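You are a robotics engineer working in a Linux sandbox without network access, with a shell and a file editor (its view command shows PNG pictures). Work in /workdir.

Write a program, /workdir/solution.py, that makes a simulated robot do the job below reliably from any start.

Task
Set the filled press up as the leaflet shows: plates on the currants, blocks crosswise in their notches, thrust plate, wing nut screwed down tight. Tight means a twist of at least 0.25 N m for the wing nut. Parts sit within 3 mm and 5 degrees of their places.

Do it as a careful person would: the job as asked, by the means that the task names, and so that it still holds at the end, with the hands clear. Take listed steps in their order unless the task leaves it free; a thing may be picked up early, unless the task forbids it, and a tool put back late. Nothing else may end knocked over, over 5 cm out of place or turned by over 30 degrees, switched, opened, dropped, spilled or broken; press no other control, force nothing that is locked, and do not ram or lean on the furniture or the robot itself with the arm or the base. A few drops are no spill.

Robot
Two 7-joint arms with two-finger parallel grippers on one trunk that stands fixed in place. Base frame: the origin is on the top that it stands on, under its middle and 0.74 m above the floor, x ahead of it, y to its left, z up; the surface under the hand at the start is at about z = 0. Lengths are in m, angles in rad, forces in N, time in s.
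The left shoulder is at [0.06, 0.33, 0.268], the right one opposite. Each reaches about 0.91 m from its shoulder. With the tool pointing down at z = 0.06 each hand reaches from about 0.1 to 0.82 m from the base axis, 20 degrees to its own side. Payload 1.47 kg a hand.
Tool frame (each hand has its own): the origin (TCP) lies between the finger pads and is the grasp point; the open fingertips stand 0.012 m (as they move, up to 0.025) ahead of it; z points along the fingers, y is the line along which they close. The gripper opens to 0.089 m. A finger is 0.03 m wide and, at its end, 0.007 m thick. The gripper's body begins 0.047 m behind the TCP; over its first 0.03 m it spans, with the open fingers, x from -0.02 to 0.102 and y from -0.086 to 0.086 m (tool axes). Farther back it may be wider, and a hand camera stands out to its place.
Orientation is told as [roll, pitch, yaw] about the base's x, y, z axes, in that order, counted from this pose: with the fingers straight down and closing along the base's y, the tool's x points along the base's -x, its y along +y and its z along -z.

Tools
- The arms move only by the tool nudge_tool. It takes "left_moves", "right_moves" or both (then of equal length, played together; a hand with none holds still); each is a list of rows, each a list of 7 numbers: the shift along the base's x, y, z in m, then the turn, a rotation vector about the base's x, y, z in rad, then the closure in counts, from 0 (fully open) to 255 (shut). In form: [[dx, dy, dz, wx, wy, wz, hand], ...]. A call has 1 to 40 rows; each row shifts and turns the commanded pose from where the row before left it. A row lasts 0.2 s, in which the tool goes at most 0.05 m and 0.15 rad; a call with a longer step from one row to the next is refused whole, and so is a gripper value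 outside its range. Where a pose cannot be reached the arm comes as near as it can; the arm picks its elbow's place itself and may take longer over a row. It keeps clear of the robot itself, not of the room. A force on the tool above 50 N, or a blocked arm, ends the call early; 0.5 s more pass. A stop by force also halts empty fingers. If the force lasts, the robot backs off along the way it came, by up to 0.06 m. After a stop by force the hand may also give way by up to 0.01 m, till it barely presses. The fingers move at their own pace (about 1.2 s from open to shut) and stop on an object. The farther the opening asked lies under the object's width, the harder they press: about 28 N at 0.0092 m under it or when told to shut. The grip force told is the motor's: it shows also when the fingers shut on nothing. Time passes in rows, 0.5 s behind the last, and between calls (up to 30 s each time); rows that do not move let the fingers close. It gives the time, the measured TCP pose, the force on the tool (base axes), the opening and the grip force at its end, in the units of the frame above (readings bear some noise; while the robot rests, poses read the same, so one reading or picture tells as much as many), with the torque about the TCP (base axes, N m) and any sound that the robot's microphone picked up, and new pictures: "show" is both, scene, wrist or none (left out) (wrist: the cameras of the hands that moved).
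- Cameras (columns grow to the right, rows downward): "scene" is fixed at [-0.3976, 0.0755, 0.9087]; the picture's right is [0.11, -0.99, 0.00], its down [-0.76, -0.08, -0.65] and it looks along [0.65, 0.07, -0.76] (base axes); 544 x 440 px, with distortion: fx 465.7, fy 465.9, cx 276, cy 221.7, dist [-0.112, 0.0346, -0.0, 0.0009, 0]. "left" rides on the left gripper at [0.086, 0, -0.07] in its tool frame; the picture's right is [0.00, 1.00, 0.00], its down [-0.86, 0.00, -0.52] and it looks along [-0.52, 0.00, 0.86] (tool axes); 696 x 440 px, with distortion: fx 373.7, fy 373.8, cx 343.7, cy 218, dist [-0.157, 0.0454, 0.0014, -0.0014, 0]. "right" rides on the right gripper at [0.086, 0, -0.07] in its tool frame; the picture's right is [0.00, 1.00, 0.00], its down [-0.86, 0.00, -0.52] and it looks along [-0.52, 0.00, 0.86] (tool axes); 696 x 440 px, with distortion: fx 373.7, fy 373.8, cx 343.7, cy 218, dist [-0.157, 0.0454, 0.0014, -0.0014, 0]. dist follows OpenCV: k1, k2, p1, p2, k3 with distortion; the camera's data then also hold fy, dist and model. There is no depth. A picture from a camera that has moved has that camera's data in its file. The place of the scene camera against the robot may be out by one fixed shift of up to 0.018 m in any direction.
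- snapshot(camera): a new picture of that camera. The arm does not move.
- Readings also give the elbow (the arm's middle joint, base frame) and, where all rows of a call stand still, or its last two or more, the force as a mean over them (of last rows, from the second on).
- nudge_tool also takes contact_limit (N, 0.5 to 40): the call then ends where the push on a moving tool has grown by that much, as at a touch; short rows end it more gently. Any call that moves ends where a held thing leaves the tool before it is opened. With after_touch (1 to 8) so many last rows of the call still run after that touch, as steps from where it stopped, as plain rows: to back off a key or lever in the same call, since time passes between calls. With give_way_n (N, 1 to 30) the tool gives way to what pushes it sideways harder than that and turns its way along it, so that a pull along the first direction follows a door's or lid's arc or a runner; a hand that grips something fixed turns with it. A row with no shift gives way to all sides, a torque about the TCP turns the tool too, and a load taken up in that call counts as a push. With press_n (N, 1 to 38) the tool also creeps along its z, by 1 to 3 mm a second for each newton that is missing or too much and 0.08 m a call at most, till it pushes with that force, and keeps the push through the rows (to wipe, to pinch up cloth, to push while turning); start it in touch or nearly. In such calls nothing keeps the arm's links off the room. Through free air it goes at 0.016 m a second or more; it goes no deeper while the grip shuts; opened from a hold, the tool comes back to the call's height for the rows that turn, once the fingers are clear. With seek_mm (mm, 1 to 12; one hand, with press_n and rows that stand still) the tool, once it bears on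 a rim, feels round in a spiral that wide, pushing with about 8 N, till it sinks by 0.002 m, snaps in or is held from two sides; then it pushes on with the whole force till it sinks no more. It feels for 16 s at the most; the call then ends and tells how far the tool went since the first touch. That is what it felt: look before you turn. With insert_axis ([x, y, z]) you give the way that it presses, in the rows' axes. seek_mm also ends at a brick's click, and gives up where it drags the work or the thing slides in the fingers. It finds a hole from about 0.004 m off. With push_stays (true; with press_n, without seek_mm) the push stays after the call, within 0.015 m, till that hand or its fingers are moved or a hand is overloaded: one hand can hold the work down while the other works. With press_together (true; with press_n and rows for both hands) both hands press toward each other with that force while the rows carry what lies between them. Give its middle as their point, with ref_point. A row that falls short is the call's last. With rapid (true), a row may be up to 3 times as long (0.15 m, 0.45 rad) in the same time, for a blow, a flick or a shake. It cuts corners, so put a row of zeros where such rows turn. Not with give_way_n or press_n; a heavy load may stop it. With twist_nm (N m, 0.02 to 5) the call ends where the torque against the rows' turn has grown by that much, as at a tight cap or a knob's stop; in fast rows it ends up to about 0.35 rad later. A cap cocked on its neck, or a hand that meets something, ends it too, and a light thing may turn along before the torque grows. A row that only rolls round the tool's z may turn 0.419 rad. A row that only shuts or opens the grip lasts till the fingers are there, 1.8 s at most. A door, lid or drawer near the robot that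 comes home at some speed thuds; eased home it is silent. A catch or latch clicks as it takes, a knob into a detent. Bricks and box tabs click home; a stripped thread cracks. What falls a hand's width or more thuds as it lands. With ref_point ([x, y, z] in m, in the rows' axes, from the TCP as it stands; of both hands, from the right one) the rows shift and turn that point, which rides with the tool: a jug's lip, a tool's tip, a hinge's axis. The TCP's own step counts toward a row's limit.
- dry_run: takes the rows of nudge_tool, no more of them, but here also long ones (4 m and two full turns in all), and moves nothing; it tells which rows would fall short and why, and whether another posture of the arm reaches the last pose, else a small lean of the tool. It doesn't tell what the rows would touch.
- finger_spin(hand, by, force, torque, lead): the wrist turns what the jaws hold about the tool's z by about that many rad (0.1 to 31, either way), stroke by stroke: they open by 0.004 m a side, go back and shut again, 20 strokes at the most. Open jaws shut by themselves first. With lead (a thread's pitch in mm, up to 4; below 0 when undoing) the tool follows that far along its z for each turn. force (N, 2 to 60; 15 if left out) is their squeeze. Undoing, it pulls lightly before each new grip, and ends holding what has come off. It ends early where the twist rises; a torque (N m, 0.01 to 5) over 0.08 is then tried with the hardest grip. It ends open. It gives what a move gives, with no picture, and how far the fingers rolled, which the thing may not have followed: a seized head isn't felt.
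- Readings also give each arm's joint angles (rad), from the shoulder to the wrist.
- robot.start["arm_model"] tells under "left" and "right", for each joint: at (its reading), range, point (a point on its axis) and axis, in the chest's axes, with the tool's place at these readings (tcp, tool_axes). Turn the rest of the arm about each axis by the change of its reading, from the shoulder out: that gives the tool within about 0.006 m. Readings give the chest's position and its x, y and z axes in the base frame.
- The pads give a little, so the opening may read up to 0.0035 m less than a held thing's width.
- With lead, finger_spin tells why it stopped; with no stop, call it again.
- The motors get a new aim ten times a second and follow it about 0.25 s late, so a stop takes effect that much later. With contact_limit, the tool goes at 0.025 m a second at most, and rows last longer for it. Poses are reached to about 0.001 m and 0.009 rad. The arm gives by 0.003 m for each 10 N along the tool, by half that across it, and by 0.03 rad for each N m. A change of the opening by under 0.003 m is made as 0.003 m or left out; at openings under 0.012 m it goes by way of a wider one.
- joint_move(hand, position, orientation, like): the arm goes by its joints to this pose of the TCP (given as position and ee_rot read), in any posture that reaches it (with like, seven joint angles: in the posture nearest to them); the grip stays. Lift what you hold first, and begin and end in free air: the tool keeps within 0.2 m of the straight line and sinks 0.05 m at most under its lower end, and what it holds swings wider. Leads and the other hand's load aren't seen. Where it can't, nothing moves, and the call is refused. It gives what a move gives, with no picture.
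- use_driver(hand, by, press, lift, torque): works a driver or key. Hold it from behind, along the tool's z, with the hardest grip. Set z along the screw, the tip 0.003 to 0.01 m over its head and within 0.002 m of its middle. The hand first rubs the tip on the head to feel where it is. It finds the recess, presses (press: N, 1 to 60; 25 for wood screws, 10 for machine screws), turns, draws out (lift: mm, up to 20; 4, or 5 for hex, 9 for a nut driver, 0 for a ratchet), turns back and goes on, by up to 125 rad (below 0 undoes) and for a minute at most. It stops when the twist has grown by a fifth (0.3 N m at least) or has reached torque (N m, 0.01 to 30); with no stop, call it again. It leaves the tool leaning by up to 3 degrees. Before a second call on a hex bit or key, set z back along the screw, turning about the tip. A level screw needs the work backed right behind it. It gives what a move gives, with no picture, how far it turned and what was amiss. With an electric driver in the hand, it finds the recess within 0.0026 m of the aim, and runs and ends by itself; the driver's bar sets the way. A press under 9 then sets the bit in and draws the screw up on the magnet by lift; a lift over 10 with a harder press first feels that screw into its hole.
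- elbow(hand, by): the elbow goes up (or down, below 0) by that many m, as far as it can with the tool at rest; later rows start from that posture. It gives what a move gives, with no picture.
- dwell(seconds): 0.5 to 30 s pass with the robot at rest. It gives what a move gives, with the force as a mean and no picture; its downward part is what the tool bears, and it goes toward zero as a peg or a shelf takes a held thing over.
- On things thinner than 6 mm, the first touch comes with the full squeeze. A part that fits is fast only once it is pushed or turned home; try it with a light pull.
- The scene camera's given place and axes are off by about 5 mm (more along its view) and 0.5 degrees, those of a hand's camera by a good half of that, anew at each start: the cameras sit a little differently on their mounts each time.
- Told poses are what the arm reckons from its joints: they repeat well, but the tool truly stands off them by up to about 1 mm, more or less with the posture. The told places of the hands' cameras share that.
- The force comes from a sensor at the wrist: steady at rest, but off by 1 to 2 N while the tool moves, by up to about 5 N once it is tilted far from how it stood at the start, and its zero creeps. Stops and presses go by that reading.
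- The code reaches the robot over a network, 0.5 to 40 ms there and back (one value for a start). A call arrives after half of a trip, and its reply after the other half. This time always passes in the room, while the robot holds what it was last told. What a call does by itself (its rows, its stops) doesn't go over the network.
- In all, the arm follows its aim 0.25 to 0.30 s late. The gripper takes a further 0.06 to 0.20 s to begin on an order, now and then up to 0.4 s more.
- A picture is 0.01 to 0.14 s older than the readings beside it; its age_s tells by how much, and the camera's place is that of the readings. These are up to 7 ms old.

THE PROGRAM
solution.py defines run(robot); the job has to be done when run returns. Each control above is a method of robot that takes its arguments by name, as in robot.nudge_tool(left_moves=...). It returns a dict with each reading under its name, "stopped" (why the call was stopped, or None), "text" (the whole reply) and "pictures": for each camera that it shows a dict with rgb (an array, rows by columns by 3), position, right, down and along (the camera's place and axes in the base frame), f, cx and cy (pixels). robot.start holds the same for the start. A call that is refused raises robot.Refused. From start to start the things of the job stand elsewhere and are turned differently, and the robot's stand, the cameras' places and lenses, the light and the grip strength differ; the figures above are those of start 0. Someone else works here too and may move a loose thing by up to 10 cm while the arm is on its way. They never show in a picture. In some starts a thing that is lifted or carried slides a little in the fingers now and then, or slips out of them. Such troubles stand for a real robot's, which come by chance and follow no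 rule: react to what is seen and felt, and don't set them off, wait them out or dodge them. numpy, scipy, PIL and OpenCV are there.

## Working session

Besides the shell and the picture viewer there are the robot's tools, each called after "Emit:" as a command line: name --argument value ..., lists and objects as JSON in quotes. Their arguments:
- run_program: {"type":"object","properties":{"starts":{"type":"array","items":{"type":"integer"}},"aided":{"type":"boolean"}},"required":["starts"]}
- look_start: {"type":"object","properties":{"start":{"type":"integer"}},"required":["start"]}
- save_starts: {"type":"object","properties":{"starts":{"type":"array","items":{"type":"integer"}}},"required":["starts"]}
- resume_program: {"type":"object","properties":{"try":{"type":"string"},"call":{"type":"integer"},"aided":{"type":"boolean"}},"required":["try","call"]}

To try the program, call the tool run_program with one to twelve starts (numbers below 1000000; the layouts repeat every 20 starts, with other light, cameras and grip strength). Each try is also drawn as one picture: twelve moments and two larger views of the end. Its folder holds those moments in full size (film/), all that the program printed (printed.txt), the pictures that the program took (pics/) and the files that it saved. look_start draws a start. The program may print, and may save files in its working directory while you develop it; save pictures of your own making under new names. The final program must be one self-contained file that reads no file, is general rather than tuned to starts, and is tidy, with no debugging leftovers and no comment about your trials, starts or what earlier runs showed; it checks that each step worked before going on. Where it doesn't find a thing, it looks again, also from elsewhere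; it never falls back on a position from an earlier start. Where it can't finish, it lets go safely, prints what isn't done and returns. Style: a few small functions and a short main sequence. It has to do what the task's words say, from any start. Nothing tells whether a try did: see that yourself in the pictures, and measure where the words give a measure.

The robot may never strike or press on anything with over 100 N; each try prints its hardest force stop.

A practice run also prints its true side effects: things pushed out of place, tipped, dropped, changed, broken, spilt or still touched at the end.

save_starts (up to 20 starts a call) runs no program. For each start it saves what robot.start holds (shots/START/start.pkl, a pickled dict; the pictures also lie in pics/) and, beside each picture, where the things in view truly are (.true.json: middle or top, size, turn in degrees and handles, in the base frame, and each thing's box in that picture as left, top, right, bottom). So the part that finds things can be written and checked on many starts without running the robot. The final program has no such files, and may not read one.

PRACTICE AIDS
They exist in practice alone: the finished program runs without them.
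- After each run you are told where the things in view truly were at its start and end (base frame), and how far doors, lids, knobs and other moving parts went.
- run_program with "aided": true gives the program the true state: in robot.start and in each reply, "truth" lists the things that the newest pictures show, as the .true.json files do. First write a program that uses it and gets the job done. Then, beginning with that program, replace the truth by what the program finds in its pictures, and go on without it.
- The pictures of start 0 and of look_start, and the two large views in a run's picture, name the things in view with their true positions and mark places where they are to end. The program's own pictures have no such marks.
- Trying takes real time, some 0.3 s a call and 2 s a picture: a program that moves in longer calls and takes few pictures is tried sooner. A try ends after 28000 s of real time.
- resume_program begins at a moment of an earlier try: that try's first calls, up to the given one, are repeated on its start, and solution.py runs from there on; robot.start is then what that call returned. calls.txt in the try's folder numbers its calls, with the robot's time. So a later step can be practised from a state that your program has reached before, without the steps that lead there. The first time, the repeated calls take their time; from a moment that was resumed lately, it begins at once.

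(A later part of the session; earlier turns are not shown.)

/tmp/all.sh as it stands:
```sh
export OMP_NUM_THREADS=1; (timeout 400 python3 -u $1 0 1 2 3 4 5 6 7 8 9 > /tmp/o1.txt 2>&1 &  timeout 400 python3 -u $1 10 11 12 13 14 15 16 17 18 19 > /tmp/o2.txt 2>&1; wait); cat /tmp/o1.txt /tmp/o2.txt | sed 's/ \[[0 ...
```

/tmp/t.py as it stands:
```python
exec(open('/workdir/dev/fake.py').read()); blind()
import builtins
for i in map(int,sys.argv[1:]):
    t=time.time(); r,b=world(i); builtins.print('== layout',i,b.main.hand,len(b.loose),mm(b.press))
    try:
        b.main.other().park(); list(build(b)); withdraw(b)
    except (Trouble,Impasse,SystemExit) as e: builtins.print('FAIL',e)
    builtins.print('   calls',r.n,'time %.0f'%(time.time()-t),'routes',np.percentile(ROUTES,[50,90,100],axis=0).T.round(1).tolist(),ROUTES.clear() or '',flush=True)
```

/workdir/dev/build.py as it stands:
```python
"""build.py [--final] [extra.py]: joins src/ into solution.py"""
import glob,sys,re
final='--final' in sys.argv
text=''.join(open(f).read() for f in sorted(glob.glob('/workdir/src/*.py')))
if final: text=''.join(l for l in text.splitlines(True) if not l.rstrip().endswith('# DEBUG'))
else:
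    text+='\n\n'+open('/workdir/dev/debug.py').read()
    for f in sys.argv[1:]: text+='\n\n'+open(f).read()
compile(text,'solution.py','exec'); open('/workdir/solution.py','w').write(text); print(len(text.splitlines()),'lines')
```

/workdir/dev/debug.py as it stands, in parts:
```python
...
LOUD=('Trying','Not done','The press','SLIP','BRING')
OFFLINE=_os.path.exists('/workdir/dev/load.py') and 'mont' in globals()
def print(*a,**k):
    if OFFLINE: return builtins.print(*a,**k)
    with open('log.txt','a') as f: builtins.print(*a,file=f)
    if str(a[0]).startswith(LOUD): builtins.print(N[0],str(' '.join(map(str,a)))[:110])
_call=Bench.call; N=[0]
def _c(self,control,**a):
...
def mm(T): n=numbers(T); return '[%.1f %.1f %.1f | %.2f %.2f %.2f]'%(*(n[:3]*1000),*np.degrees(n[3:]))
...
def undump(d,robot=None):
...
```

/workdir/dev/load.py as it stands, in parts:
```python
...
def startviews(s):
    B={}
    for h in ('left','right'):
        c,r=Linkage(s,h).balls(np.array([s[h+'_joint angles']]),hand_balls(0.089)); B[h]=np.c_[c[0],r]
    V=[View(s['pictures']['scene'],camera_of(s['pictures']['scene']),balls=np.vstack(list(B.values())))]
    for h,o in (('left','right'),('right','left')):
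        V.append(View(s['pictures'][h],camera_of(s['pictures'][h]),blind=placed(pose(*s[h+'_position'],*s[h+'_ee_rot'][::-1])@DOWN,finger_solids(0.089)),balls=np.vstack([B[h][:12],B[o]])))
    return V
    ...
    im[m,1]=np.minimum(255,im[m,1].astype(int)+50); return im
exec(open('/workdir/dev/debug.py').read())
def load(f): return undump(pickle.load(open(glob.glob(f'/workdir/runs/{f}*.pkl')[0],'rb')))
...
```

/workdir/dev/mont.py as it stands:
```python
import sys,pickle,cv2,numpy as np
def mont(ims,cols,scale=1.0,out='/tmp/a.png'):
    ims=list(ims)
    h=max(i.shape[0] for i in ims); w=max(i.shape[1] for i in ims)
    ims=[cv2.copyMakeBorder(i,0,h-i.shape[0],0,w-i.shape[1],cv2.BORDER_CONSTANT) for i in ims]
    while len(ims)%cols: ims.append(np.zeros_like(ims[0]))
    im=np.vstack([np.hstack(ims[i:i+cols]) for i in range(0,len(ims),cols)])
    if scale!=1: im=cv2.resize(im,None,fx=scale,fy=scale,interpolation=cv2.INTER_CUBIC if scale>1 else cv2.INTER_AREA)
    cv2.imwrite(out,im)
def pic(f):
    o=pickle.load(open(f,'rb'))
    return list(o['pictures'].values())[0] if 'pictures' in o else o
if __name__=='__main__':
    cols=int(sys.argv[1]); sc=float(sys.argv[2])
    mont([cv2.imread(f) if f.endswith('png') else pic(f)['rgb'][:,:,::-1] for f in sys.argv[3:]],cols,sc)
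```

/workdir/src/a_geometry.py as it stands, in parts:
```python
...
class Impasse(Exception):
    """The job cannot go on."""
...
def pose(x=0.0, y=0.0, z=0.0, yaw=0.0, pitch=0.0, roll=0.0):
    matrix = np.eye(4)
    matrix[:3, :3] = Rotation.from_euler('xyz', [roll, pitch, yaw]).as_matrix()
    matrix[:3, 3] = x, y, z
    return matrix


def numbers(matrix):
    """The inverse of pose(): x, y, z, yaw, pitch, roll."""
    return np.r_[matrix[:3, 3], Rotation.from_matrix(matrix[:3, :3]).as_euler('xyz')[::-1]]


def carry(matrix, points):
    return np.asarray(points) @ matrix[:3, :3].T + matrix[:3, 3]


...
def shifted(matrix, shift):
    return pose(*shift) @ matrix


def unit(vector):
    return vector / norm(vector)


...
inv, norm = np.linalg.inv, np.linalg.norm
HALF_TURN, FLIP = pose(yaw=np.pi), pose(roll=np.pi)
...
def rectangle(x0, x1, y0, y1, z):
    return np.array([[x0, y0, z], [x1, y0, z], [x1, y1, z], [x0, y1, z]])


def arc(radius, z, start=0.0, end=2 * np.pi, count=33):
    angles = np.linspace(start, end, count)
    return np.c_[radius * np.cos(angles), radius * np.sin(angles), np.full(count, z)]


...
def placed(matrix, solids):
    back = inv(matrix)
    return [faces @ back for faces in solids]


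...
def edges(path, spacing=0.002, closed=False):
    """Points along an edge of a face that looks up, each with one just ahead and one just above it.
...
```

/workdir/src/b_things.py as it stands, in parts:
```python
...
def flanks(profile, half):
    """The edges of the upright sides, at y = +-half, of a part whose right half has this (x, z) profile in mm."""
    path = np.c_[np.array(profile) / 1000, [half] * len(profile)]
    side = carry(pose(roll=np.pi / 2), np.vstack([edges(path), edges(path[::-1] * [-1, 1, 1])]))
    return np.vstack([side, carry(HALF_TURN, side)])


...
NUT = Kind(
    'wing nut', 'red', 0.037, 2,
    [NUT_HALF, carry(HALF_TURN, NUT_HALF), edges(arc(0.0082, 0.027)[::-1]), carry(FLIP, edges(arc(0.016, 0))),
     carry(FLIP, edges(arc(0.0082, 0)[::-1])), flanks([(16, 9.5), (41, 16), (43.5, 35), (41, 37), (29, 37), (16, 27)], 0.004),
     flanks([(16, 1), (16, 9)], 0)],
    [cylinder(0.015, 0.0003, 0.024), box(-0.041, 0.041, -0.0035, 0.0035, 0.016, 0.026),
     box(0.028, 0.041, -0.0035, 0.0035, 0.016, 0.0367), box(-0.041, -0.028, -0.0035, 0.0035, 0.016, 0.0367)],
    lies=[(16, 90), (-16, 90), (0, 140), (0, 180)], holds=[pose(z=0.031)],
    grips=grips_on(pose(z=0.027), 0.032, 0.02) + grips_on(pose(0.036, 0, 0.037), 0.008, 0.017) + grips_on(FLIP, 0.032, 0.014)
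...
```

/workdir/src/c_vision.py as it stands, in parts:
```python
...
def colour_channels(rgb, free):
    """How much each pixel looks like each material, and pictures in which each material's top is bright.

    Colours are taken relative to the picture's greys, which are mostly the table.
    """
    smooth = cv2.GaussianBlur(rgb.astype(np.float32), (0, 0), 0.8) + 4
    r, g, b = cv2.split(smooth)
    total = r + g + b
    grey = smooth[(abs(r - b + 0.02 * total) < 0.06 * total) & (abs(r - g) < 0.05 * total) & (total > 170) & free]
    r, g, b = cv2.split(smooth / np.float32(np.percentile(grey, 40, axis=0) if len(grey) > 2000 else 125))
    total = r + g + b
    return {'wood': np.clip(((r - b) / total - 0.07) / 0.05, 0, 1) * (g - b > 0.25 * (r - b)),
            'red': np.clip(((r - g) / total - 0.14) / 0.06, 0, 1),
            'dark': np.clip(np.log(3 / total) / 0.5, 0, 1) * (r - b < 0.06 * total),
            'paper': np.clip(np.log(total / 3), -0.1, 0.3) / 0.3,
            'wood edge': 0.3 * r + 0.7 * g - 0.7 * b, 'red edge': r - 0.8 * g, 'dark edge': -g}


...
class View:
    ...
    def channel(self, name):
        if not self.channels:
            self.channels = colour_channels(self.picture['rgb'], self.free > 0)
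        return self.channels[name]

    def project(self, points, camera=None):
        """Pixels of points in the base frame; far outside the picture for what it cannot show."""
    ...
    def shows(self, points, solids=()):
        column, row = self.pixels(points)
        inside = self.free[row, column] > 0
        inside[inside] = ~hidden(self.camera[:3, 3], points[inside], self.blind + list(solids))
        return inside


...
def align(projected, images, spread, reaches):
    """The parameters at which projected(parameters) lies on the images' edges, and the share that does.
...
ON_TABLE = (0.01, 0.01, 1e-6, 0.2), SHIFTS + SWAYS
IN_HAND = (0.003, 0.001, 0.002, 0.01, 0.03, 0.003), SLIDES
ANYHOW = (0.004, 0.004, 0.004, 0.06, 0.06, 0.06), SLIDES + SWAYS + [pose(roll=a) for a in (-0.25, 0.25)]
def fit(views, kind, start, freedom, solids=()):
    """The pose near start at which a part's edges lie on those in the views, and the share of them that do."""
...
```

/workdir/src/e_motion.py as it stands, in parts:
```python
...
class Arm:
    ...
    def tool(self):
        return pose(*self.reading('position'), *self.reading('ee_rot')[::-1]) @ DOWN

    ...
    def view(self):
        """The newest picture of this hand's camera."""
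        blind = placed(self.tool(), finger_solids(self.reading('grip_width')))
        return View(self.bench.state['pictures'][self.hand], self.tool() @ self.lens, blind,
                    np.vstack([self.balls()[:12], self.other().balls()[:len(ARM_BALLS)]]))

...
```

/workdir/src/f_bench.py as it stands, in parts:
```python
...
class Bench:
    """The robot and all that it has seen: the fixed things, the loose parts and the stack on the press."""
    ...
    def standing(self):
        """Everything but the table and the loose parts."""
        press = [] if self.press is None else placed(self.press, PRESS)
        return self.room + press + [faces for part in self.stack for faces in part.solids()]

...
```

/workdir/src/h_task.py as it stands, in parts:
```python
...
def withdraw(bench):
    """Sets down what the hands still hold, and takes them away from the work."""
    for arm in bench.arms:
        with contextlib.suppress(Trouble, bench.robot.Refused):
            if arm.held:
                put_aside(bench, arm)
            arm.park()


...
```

View /tmp/a.png

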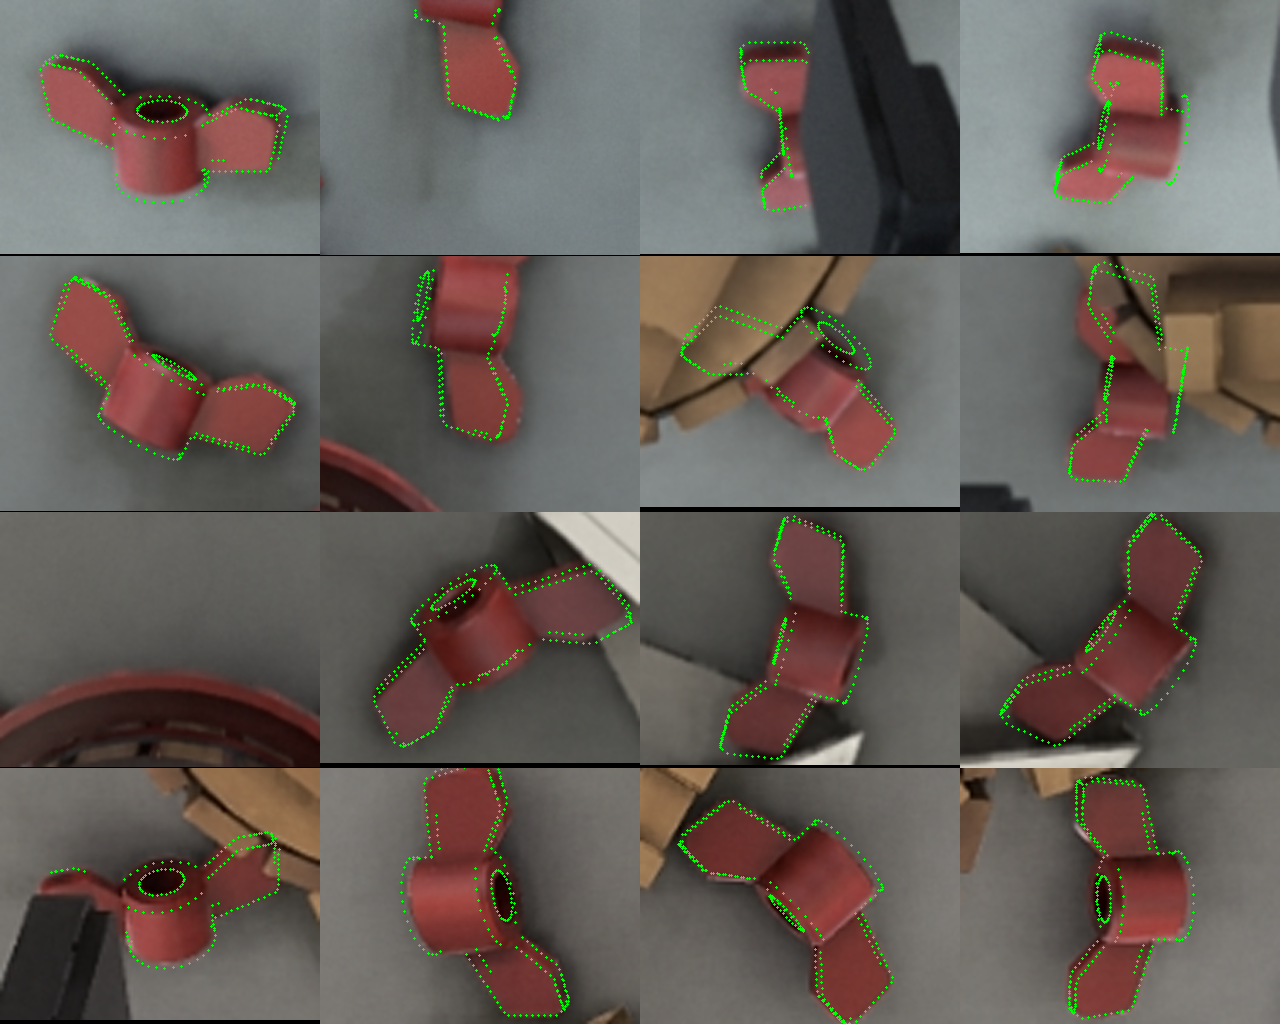

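```bash
cd /workdir && cat > /tmp/t7.py <<'E'
exec(open('/workdir/dev/load.py').read())
import warnings; warnings.simplefilter('ignore')
def line(a,b,n=6):
    a,b=np.array(a,float),np.array(b,float); p=a+np.outer((np.arange(n)+0.5)/n,b-a)
    return np.stack([p,p+unit(b-a)*1e-4,p+[0,0,1e-4]],1)
def ring(r,z,s=0,e=2*np.pi,n=33): A=arc(r,z,s,e,n); return np.vstack([line(a,b,1) for a,b in zip(A,A[1:])])
def rev(E): F=E.copy(); F[:,1]=2*E[:,0]-E[:,1]; return F
names='az bx bz cx cz dx dz ez half rt zt rb zb rh zh rh2 zh2'.split()
p0=np.array([9,41,15,43.5,35,29,36,26,4,16,24,16,1,8.2,26,8.2,0])/1000
def model(p):
    az,bx,bz,cx,cz,dx,dz,ez,half,rt,zt,rb,zb,rh,zh,rh2,zh2=p
    path=np.array([[0.016,az,half],[bx,bz,half],[cx,cz,half],[dx,dz,half],[0.016,ez,half]])
    m=path[::-1]*[-1,1,1]
    side=carry(pose(roll=np.pi/2),np.vstack([line(a,b,8) for P in (path,m) for a,b in zip(P,P[1:])]))
    top=ring(rt,zt,0.5,2.64,14); h=np.vstack([side,top])
    return np.vstack([h,carry(HALF_TURN,h),rev(ring(rh,zh,n=21)),carry(FLIP,ring(rb,-zb)),carry(FLIP,rev(ring(rh2,-zh2,n=21)))])
data=[]
for name,c,yaw in [('1/0090',(568,363,16),78.2),('7/0140',(533,92,16),82.1),('6/0193',(628,215,16),45),('12/0140',(215,276,16),92.85),('10/0168',(204,325,16),-107),('5/0211',(615,400,16),-65)]:
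    b=load('020_start'+name); sol=b.standing(); best=(None,0)
    for pt in (-16,0,16):
      for dy in (0,180):
        R=pose(0,0,0,*np.radians([yaw+dy,pt,90])); best=max(best,fit(b.views,NUT,shifted(R@pose(z=-0.018),np.array(c)/1000),ANYHOW,sol),key=lambda f:f[1])
    data.append([b.views,sol,best[0]])
p=p0.copy()
for it in range(4):
    E=model(p); shown=[]
    for k,(views,sol,place) in enumerate(data):
        for v in views:
            rays=carry(inv(place),v.camera[:3,3])-E[:,0]; ok=((E[:,2]-E[:,0])*rays).sum(1)>0.4e-4*norm(rays,axis=1)
            ok&=v.shows(carry(place,E[:,0]),sol+placed(place,NUT.solids))
            if ok.sum()>20: shown.append((k,v,ok))
    n=len(p)
    def projected(x):
        E=model(p+x[:n]); return [v.project(carry(data[k][2]@pose(*x[n+6*k:n+6*k+6]),E[ok,:2])) for k,v,ok in shown]
    sp=[0.002]*n; sp[names.index('dz')]=1e-6
    x,share=align(projected,[v.channel('red edge') for _,v,_ in shown],sp+list(ANYHOW[0])*len(data),(6,4,3,2))
    p=p+x[:n]
    for k in range(len(data)): data[k][2]=data[k][2]@pose(*x[n+6*k:n+6*k+6])
    print('%.2f'%share,dict(zip(names,(p*1000).round(1).tolist())))
print([mm(d[2]) for d in data],[carry(d[2],[0,0,0.018]) for d in data])
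ims=[]; E=model(p)
for k,v,ok in shown[:20]:
    c=carry(data[k][2],[0,0,0.018]); q=v.project(c); w=int(373*0.055/norm(v.camera[:3,3]-c)); q=np.clip(q,[w,w],[696-w,440-w]).astype(int); s=130/w
    im=cv2.resize(v.picture['rgb'][q[1]-w:q[1]+w,q[0]-w:q[0]+w,::-1],(260,260),interpolation=cv2.INTER_CUBIC)
    for u in v.project(carry(data[k][2],E[ok,0])): cv2.circle(im,tuple(((u-q+w+0.5)*s-0.5).round().astype(int)),1,(0,255,0),-1)
    ims.append(im)
mont(ims[:15],5)
E
timeout 550 python3 /tmp/t7.py
```

```text
0.81 {'az': 6.0, 'bx': 42.0, 'bz': 13.8, 'cx': 43.5, 'cz': 34.5, 'dx': 27.2, 'dz': 36.0, 'ez': 26.8, 'half': 2.8, 'rt': 16.2, 'zt': 24.0, 'rb': 16.4, 'zb': 1.0, 'rh': 7.7, 'zh': 25.6, 'rh2': 8.0, 'zh2': 1.9}
0.82 {'az': 5.8, 'bx': 41.9, 'bz': 13.5, 'cx': 43.5, 'cz': 34.3, 'dx': 27.1, 'dz': 36.0, 'ez': 26.6, 'half': 2.8, 'rt': 15.0, 'zt': 24.9, 'rb': 16.6, 'zb': 1.1, 'rh': 7.5, 'zh': 25.5, 'rh2': 8.0, 'zh2': 1.9}
0.83 {'az': 5.9, 'bx': 41.9, 'bz': 13.5, 'cx': 43.6, 'cz': 34.3, 'dx': 27.1, 'dz': 36.0, 'ez': 26.8, 'half': 3.0, 'rt': 13.6, 'zt': 26.0, 'rb': 15.6, 'zb': 0.4, 'rh': 7.5, 'zh': 25.2, 'rh2': 8.0, 'zh2': 1.9}
0.82 {'az': 6.0, 'bx': 41.9, 'bz': 13.5, 'cx': 43.5, 'cz': 34.4, 'dx': 27.0, 'dz': 36.0, 'ez': 26.9, 'half': 3.2, 'rt': 13.8, 'zt': 25.8, 'rb': 15.3, 'zb': 0.3, 'rh': 7.4, 'zh': 25.1, 'rh2': 8.0, 'zh2': 1.9}
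['[550.9 366.6 16.5 | 78.48 5.50 89.58]', '[516.2 94.1 15.4 | 82.34 3.28 88.89]', '[616.3 227.9 12.7 | 47.75 -19.39 77.27]', '[197.3 275.0 17.9 | 92.12 -15.67 98.92]', '[221.3 321.3 16.3 | -106.32 11.22 88.10]', '[628.5 406.5 19.1 | -67.17 15.75 90.92]'] [array([0.5686, 0.3631, 0.0166]), array([0.5341, 0.0917, 0.0158]), array([0.6284, 0.2151, 0.0164]), array([0.215 , 0.2764, 0.0152]), array([0.204 , 0.3263, 0.0169]), array([0.6119, 0.3996, 0.0188])]
```

View /tmp/a.png

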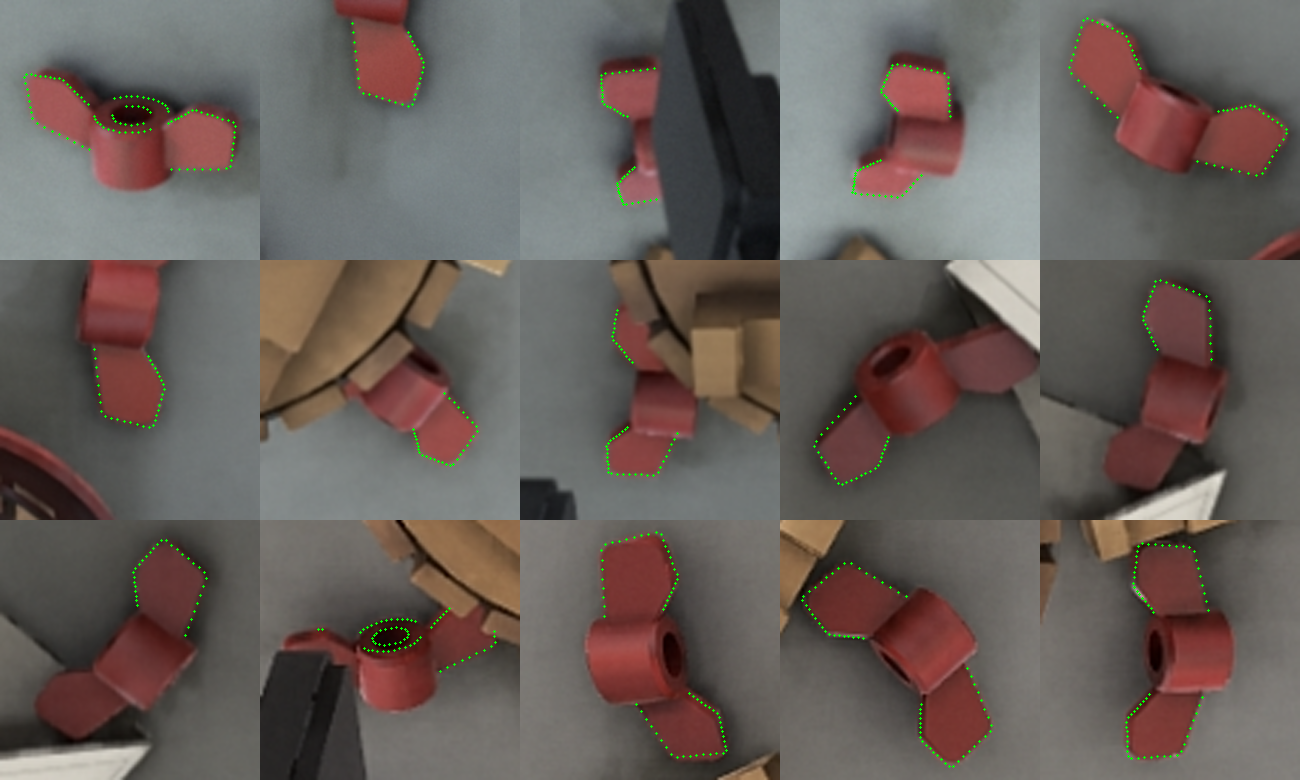

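```bash
cd /workdir && cat > /tmp/t8.py <<'E'
exec(open('/workdir/dev/load.py').read())
import warnings,copy; warnings.simplefilter('ignore')
def variant(top,ring,hole,wing,half=0.004):
    k=copy.copy(NUT)
    R=rectangle(top[0],top[1],-half,half,0); R[:,2]=np.interp(R[:,0],top[:2],top[2:])
    H=np.vstack([edges(arc(*ring,0.5,2.64,11)),edges(R)])
    k.edges=np.vstack([H,carry(HALF_TURN,H),edges(arc(*hole)[::-1]),carry(FLIP,edges(arc(0.016,0))),carry(FLIP,edges(arc(0.0082,0)[::-1])),flanks(wing,half),flanks([(16,1),(16,6)],0)])
    return k
W=[(16,6),(42,13.5),(43.5,34.4),(27,36),(16,27)]
K={'old':NUT,'B':variant((0.029,0.042,0.037,0.037),(0.016,0.025),(0.0082,0.027),W),'C':variant((0.0275,0.043,0.036,0.0345),(0.016,0.025),(0.008,0.026),W),'D':variant((0.0275,0.043,0.036,0.0345),(0.016,0.024),(0.008,0.026),W,0.0037)}
res={k:[] for k in K}
for f in sorted(glob.glob('/workdir/runs/0[12]*/*_h*.pkl')):
    if '/019' not in f and '/020' not in f: continue
    d=pickle.load(open(f,'rb')); b=undump(d)
    for a in b.arms:
        if a.hand not in b.state['pictures']: continue
        v=a.view()
        if f.endswith('held.pkl') and a.held and a.held.kind is NUT and a.held_width>0.02: st,fr=a.tool()@a.held.place,IN_HAND
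        elif f.endswith('hover.pkl'):
            c=[p for p in b.loose if p.kind is NUT and norm(p.place[:2,3]-a.tool()[:2,3])<0.06]
            if not c: continue
            st,fr=c[0].place,ON_TABLE
        else: continue
        o=[]
        for n,k in K.items():
            p,s=fit([v],k,st,fr); res[n].append(s); o.append('%.2f %s'%(s,(numbers(inv(st)@p)[[0,1,2,4]]*[1000,1000,1000,57]).round(1)))
        print(f[14:],*o)
print({k:np.mean(v).round(3) for k,v in res.items()})
E
timeout 550 python3 /tmp/t8.py | cut -c1-200
```

```text
019_start4/0343_hover.pkl 0.94 [ 0. -0.  0.  0.] 0.94 [ 0. -0.  0.  0.] 0.75 [-0.2  0.1  0.   0. ] 0.73 [-0.3 -0.   0.   0. ]
019_start4/0349_held.pkl 0.71 [ 0.7 -0.   1.  -1.1] 0.71 [ 0.7 -0.   1.  -1.1] 0.58 [ 0.4 -0.   2.6 -2.2] 0.51 [ 2.4 -0.2 -0.7  0.3]
019_start4/0351_held.pkl 0.68 [-0.  -0.   0.2 -0.2] 0.68 [-0.  -0.   0.2 -0.2] 0.66 [ 3.2 -0.3 -0.6 -3. ] 0.68 [-0.8 -0.1  1.9 -0.5]
019_start4/0353_held.pkl 0.60 [-0. -0.  0. -0.] 0.60 [-0. -0.  0. -0.] 0.60 [ 1.3 -0.3  0.6 -1.9] 0.62 [-0.1 -0.1  1.2 -0.5]
020_start0/0091_hover.pkl 0.90 [ 0. -0.  0.  0.] 0.90 [ 0. -0.  0.  0.] 0.90 [ 0.4 -0.   0.   0. ] 0.87 [0.5 0.  0.  0. ]
020_start0/0100_hover.pkl 0.92 [-0. -0.  0.  0.] 0.92 [-0. -0.  0.  0.] 0.88 [ 0.4 -0.   0.   0. ] 0.77 [ 0.5 -0.   0.   0. ]
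020_start0/0106_held.pkl 0.66 [ 0.3  0.1  0.3 -0.5] 0.66 [ 0.3  0.1  0.3 -0.5] 0.63 [-0.2  0.1  2.  -1.3] 0.67 [-1.9  0.1  3.1 -0.1]
020_start1/0070_hover.pkl 0.88 [-0. -0.  0.  0.] 0.88 [-0. -0.  0.  0.] 0.83 [ 0.5 -0.   0.   0. ] 0.80 [0.5 0.1 0.  0. ]
020_start1/0073_hover.pkl 0.87 [-0.  0. -0.  0.] 0.87 [-0.  0. -0.  0.] 0.82 [ 0.5 -0.2  0.   0. ] 0.87 [ 0.5 -0.1  0.   0. ]
020_start1/0079_held.pkl 0.68 [ 0.6 -0.8  1.   0.2] 0.68 [ 0.6 -0.8  1.   0.2] 0.65 [ 0.3 -0.8  2.5 -0.6] 0.56 [ 0.6 -0.5  2.4 -0.8]
020_start10/0150_hover.pkl 0.88 [-0.  0.  0.  0.] 0.88 [-0.  0.  0.  0.] 0.88 [ 0.3 -0.   0.   0. ] 0.84 [ 0.4 -0.   0.   0. ]
020_start10/0156_held.pkl 0.76 [-0.3 -0.5  0.1 -0.7] 0.76 [-0.3 -0.5  0.1 -0.7] 0.72 [-1.5 -0.5  2.7 -2.1] 0.75 [-0.1 -0.5  1.4 -1.8]
020_start12/0122_hover.pkl 0.86 [-0. -0.  0.  0.] 0.86 [-0. -0.  0.  0.] 0.75 [ 0.1 -0.   0.   0. ] 0.69 [ 0.2 -0.   0.   0. ]
020_start12/0128_held.pkl 0.82 [-0.1 -0.  -0.8 -1.3] 0.82 [-0.1 -0.  -0.8 -1.3] 0.70 [-1.  -0.   1.5 -2.8] 0.64 [-2.2  0.1  1.9 -1.1]
020_start3/0069_hover.pkl 0.87 [-0. -0.  0.  0.] 0.87 [-0. -0.  0.  0.] 0.80 [0.1 0.  0.  0. ] 0.69 [ 0.3 -0.   0.   0. ]
020_start3/0075_held.pkl 0.76 [ 0.5 -0.  -1.2 -1.6] 0.76 [ 0.5 -0.  -1.2 -1.6] 0.71 [-0.7 -0.   1.2 -2.8] 0.67 [-4.5 -0.   3.2  0.6]
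020_start5/0193_hover.pkl 0.89 [ 0. -0.  0.  0.] 0.89 [ 0. -0.  0.  0.] 0.88 [-0.4  0.   0.   0. ] 0.80 [-0.5 -0.2  0.   0. ]
020_start5/0199_held.pkl 0.68 [ 0.1 -0.2  0.4 -1.1] 0.68 [ 0.1 -0.2  0.4 -1.1] 0.59 [ 0.1 -0.3  1.7 -1.8] 0.64 [-1.1 -0.3  2.5 -1.3]
020_start6/0176_hover.pkl 0.88 [-0.  0.  0.  0.] 0.88 [-0.  0.  0.  0.] 0.81 [-0.3  0.   0.   0. ] 0.85 [-0.4  0.   0.   0. ]
020_start6/0182_held.pkl 0.62 [ 0.4  0.  -0.8 -0.5] 0.62 [ 0.4  0.  -0.8 -0.5] 0.58 [-0.   0.1  0.7 -1. ] 0.55 [-0.8 -0.   1.3 -0.7]
020_start7/0099_held.pkl 0.89 [ 1.8 -1.  -0.8 -7.1] 0.89 [ 1.8 -1.  -0.8 -7.1] 0.68 [-1.3 -1.   1.8 -0.6] 0.69 [-1.5 -1.   2.2 -0. ]
020_start7/0112_held.pkl 0.75 [-0.2  0.1 -0.9 -0.4] 0.75 [-0.2  0.1 -0.9 -0.4] 0.69 [-0.4  0.2 -0.6 -0.7] 0.72 [ 0.1  0.1  3.1 -0.1]
020_start7/0123_hover.pkl 0.89 [-0. -0.  0.  0.] 0.89 [-0. -0.  0.  0.] 0.81 [-0.2 -0.   0.   0. ] 0.83 [-0.4  0.   0.   0. ]
020_start7/0129_held.pkl 0.73 [ 1.8 -0.1 -1.1 -2.9] 0.73 [ 1.8 -0.1 -1.1 -2.9] 0.59 [ 0.3 -0.   1.4 -3.6] 0.61 [-1.1 -0.1  1.8 -1.2]
020_start8/0134_hover.pkl 0.88 [-0.  0. -0.  0.] 0.88 [-0.  0. -0.  0.] 0.85 [-0.4  0.1  0.   0. ] 0.85 [-0.5  0.   0.   0. ]
020_start8/0140_held.pkl 0.62 [ 0.5 -0.1 -0.1 -0.5] 0.62 [ 0.5 -0.1 -0.1 -0.5] 0.56 [ 0.6 -0.2  1.3 -1.7] 0.62 [-2.5 -0.   3.2  0.3]
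020_start9/0139_hover.pkl 0.89 [ 0.  0. -0.  0.] 0.89 [ 0.  0. -0.  0.] 0.85 [ 0.4 -0.   0.   0. ] 0.85 [0.5 0.1 0.  0. ]
020_start9/0145_held.pkl 0.69 [ 0.5 -0.1 -0.7 -0.7] 0.69 [ 0.5 -0.1 -0.7 -0.7] 0.68 [ 0.3 -0.1  1.3 -3. ] 0.68 [ 0.2 -0.2  0.7 -1.3]
{'old': np.float64(0.793), 'B': np.float64(0.793), 'C': np.float64(0.729), 'D': np.float64(0.715)}
```

```bash
cd /workdir && python3 - <<'E'
def sub(p,a,b):
    s=open(p).read(); assert s.count(a)==1,(p,a,s.count(a)); open(p,'w').write(s.replace(a,b))
p='src/b_things.py'
sub(p,"flanks([(16, 9.5), (41, 16), (43.5, 35), (41, 37), (29, 37), (16, 27)], 0.004),\n     flanks([(16, 1), (16, 9)], 0)]","flanks([(16, 6), (42, 13.5), (43.5, 34.4), (27, 36), (16, 27)], 0.004),\n     flanks([(16, 1), (16, 6)], 0)]")
sub(p,"lies=[(16, 90), (-16, 90), (0, 140), (0, 180)]","lies=[(0, 90), (16, 90), (-16, 90), (0, 140), (0, 180)]")
sub('dev/debug.py',"    N[0]+=1\n","    N[0]+=1\n    if N[0]>LIMIT[0]: raise Impasse('too many calls')\n")
sub('dev/debug.py',"_call=Bench.call; N=[0]","_call=Bench.call; N=[0]; LIMIT=[10**9 if OFFLINE else 800]")
sub('src/h_task.py',"with contextlib.suppress(Trouble, bench.robot.Refused):","with contextlib.suppress(Trouble, Impasse, bench.robot.Refused):")
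E
bash /tmp/all.sh /tmp/t.py | grep -v "put aside" | cut -c1-130
```

```text
== layout 0 left 10 [350.0 220.0 0.0 | -135.00 0.00 0.00]
BRING left press block  [141.0 192.0 0.0 | 133.00 0.00 0.00]
BRING left press block  [310.0 354.0 0.0 | -78.00 0.00 0.00]
BRING left press block  [53.0 -180.0 0.0 | 91.00 0.00 0.00]
   calls 225 time 10 routes [[0.1, 0.3, 0.6], [3.0, 3.0, 4.0]] 
== layout 1 left 10 [410.0 220.0 0.0 | -135.00 0.00 0.00]
BRING right press block  [280.0 273.0 0.0 | 99.00 0.00 0.00]
   calls 203 time 7 routes [[0.1, 0.3, 0.8], [3.0, 3.0, 4.0]] 
== layout 2 left 10 [415.0 220.0 0.0 | -135.00 0.00 0.00]
   calls 180 time 6 routes [[0.1, 0.3, 0.7], [3.0, 3.0, 4.0]] 
== layout 3 left 10 [415.0 215.0 0.0 | -135.00 0.00 0.00]
   calls 183 time 8 routes [[0.1, 0.6, 1.0], [3.0, 4.0, 5.0]] 
== layout 4 left 10 [450.0 -40.0 0.0 | 180.00 0.00 0.00]
BRING left press block  [130.0 31.0 0.0 | -168.00 0.00 0.00]
BRING left press block  [98.0 -197.0 0.0 | 124.00 0.00 0.00]
BRING left thrust plate  [801.0 79.0 0.0 | -169.00 0.00 0.00]
BRING right wing nut  [841.0 -153.0 0.0 | -3.00 0.00 0.00]
   calls 248 time 17 routes [[0.1, 0.5, 1.2], [3.0, 3.0, 5.0]] 
== layout 5 left 10 [415.0 220.0 0.0 | -135.00 0.00 0.00]
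BRING left press block  [114.0 -175.0 0.0 | 58.00 0.00 0.00]
BRING left press block  [215.0 315.0 0.0 | 69.00 0.00 0.00]
   calls 213 time 8 routes [[0.1, 0.3, 0.5], [3.0, 3.0, 4.0]] 
== layout 6 left 10 [415.0 220.0 0.0 | -135.00 0.00 0.00]
   calls 182 time 5 routes [[0.1, 0.4, 0.6], [3.0, 3.0, 4.0]] 
== layout 7 left 10 [450.0 -40.0 0.0 | 180.00 0.00 0.00]
BRING left press block  [196.0 -320.0 0.0 | -113.00 0.00 0.00]
BRING left thrust plate  [868.0 75.0 0.0 | -142.00 0.00 0.00]
BRING right wing nut  [894.0 -99.0 0.0 | -178.00 0.00 0.00]
   calls 235 time 10 routes [[0.1, 0.3, 1.2], [3.0, 4.0, 5.0]] 
== layout 8 left 10 [415.0 215.0 0.0 | -135.00 0.00 0.00]
BRING right press block  [82.0 59.0 0.0 | 112.00 0.00 0.00]
   calls 208 time 7 routes [[0.1, 0.4, 0.6], [3.0, 3.0, 5.0]] 
== layout 9 left 10 [415.0 225.0 0.0 | -135.00 0.00 0.00]
BRING left wing nut  [785.0 483.0 0.0 | 27.00 0.00 0.00]
   calls 208 time 7 routes [[0.1, 0.4, 0.6], [3.0, 3.0, 4.0]] 
== layout 10 left 10 [415.0 220.0 0.0 | -135.00 0.00 0.00]
BRING left wing nut  [755.0 578.0 0.0 | 39.00 0.00 0.00]
   calls 196 time 8 routes [[0.1, 0.3, 1.0], [3.0, 3.0, 5.0]] 
== layout 11 left 10 [345.0 150.0 0.0 | -135.00 0.00 0.00]
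BRING left press block  [197.0 73.0 0.0 | 38.00 0.00 0.00]
   calls 194 time 8 routes [[0.1, 0.4, 0.6], [3.0, 4.0, 5.0]] 
== layout 12 left 10 [380.0 185.0 0.0 | -135.00 0.00 0.00]
BRING left press block  [161.0 -161.0 0.0 | -117.00 0.00 0.00]
BRING right press block  [205.0 207.0 0.0 | 20.00 0.00 0.00]
   calls 217 time 11 routes [[0.1, 0.4, 0.7], [3.0, 3.2, 5.0]] 
== layout 13 left 10 [415.0 220.0 0.0 | -135.00 0.00 0.00]
   calls 181 time 6 routes [[0.1, 0.6, 0.8], [3.0, 3.8, 5.0]] 
== layout 14 left 10 [410.0 225.0 0.0 | -135.00 0.00 0.00]
   calls 181 time 5 routes [[0.1, 0.3, 0.4], [3.0, 3.0, 3.0]] 
== layout 15 left 10 [415.0 220.0 0.0 | -135.00 0.00 0.00]
   calls 182 time 6 routes [[0.1, 0.5, 0.8], [3.0, 3.8, 5.0]] 
== layout 16 left 10 [350.0 220.0 0.0 | -135.00 0.00 0.00]
BRING left press block  [89.0 -167.0 0.0 | 100.00 0.00 0.00]
BRING left press block  [184.0 349.0 0.0 | -97.00 0.00 0.00]
BRING left press block  [107.0 190.0 0.0 | -18.00 0.00 0.00]
   calls 231 time 9 routes [[0.1, 0.3, 0.5], [3.0, 3.0, 4.0]] 
== layout 17 left 10 [450.0 -35.0 0.0 | 180.00 0.00 0.00]
BRING right pressing plate  [689.3 -126.5 0.0 | -34.00 0.00 0.00]
BRING left press block  [128.0 6.0 0.0 | -137.00 0.00 0.00]
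BRING left press block  [320.0 -2.0 0.0 | -114.00 0.00 0.00]
BRING left thrust plate  [804.0 37.0 0.0 | 14.00 0.00 0.00]
   calls 245 time 10 routes [[0.1, 0.3, 0.7], [3.0, 3.0, 5.0]] 
== layout 18 left 10 [450.0 -45.0 0.0 | 180.00 0.00 0.00]
BRING left press block  [147.0 -181.0 0.0 | -82.00 0.00 0.00]
BRING right press block  [324.0 51.0 0.0 | -37.00 0.00 0.00]
BRING left wing nut  [780.0 -129.0 0.0 | -72.00 0.00 0.00]
   calls 225 time 9 routes [[0.1, 0.2, 0.5], [3.0, 3.0, 4.0]] 
== layout 19 left 10 [380.0 255.0 0.0 | -135.00 0.00 0.00]
BRING left pressing plate  [526.4 304.5 0.0 | -148.00 0.00 0.00]
BRING right press block  [168.0 258.0 0.0 | -41.00 0.00 0.00]
BRING left press block  [214.0 299.0 0.0 | 124.00 0.00 0.00]
   calls 243 time 16 routes [[0.2, 1.3, 1.8], [3.0, 3.0, 4.0]] 
```

```bash
cd /workdir && python3 dev/build.py
```

```text
1430 lines
```

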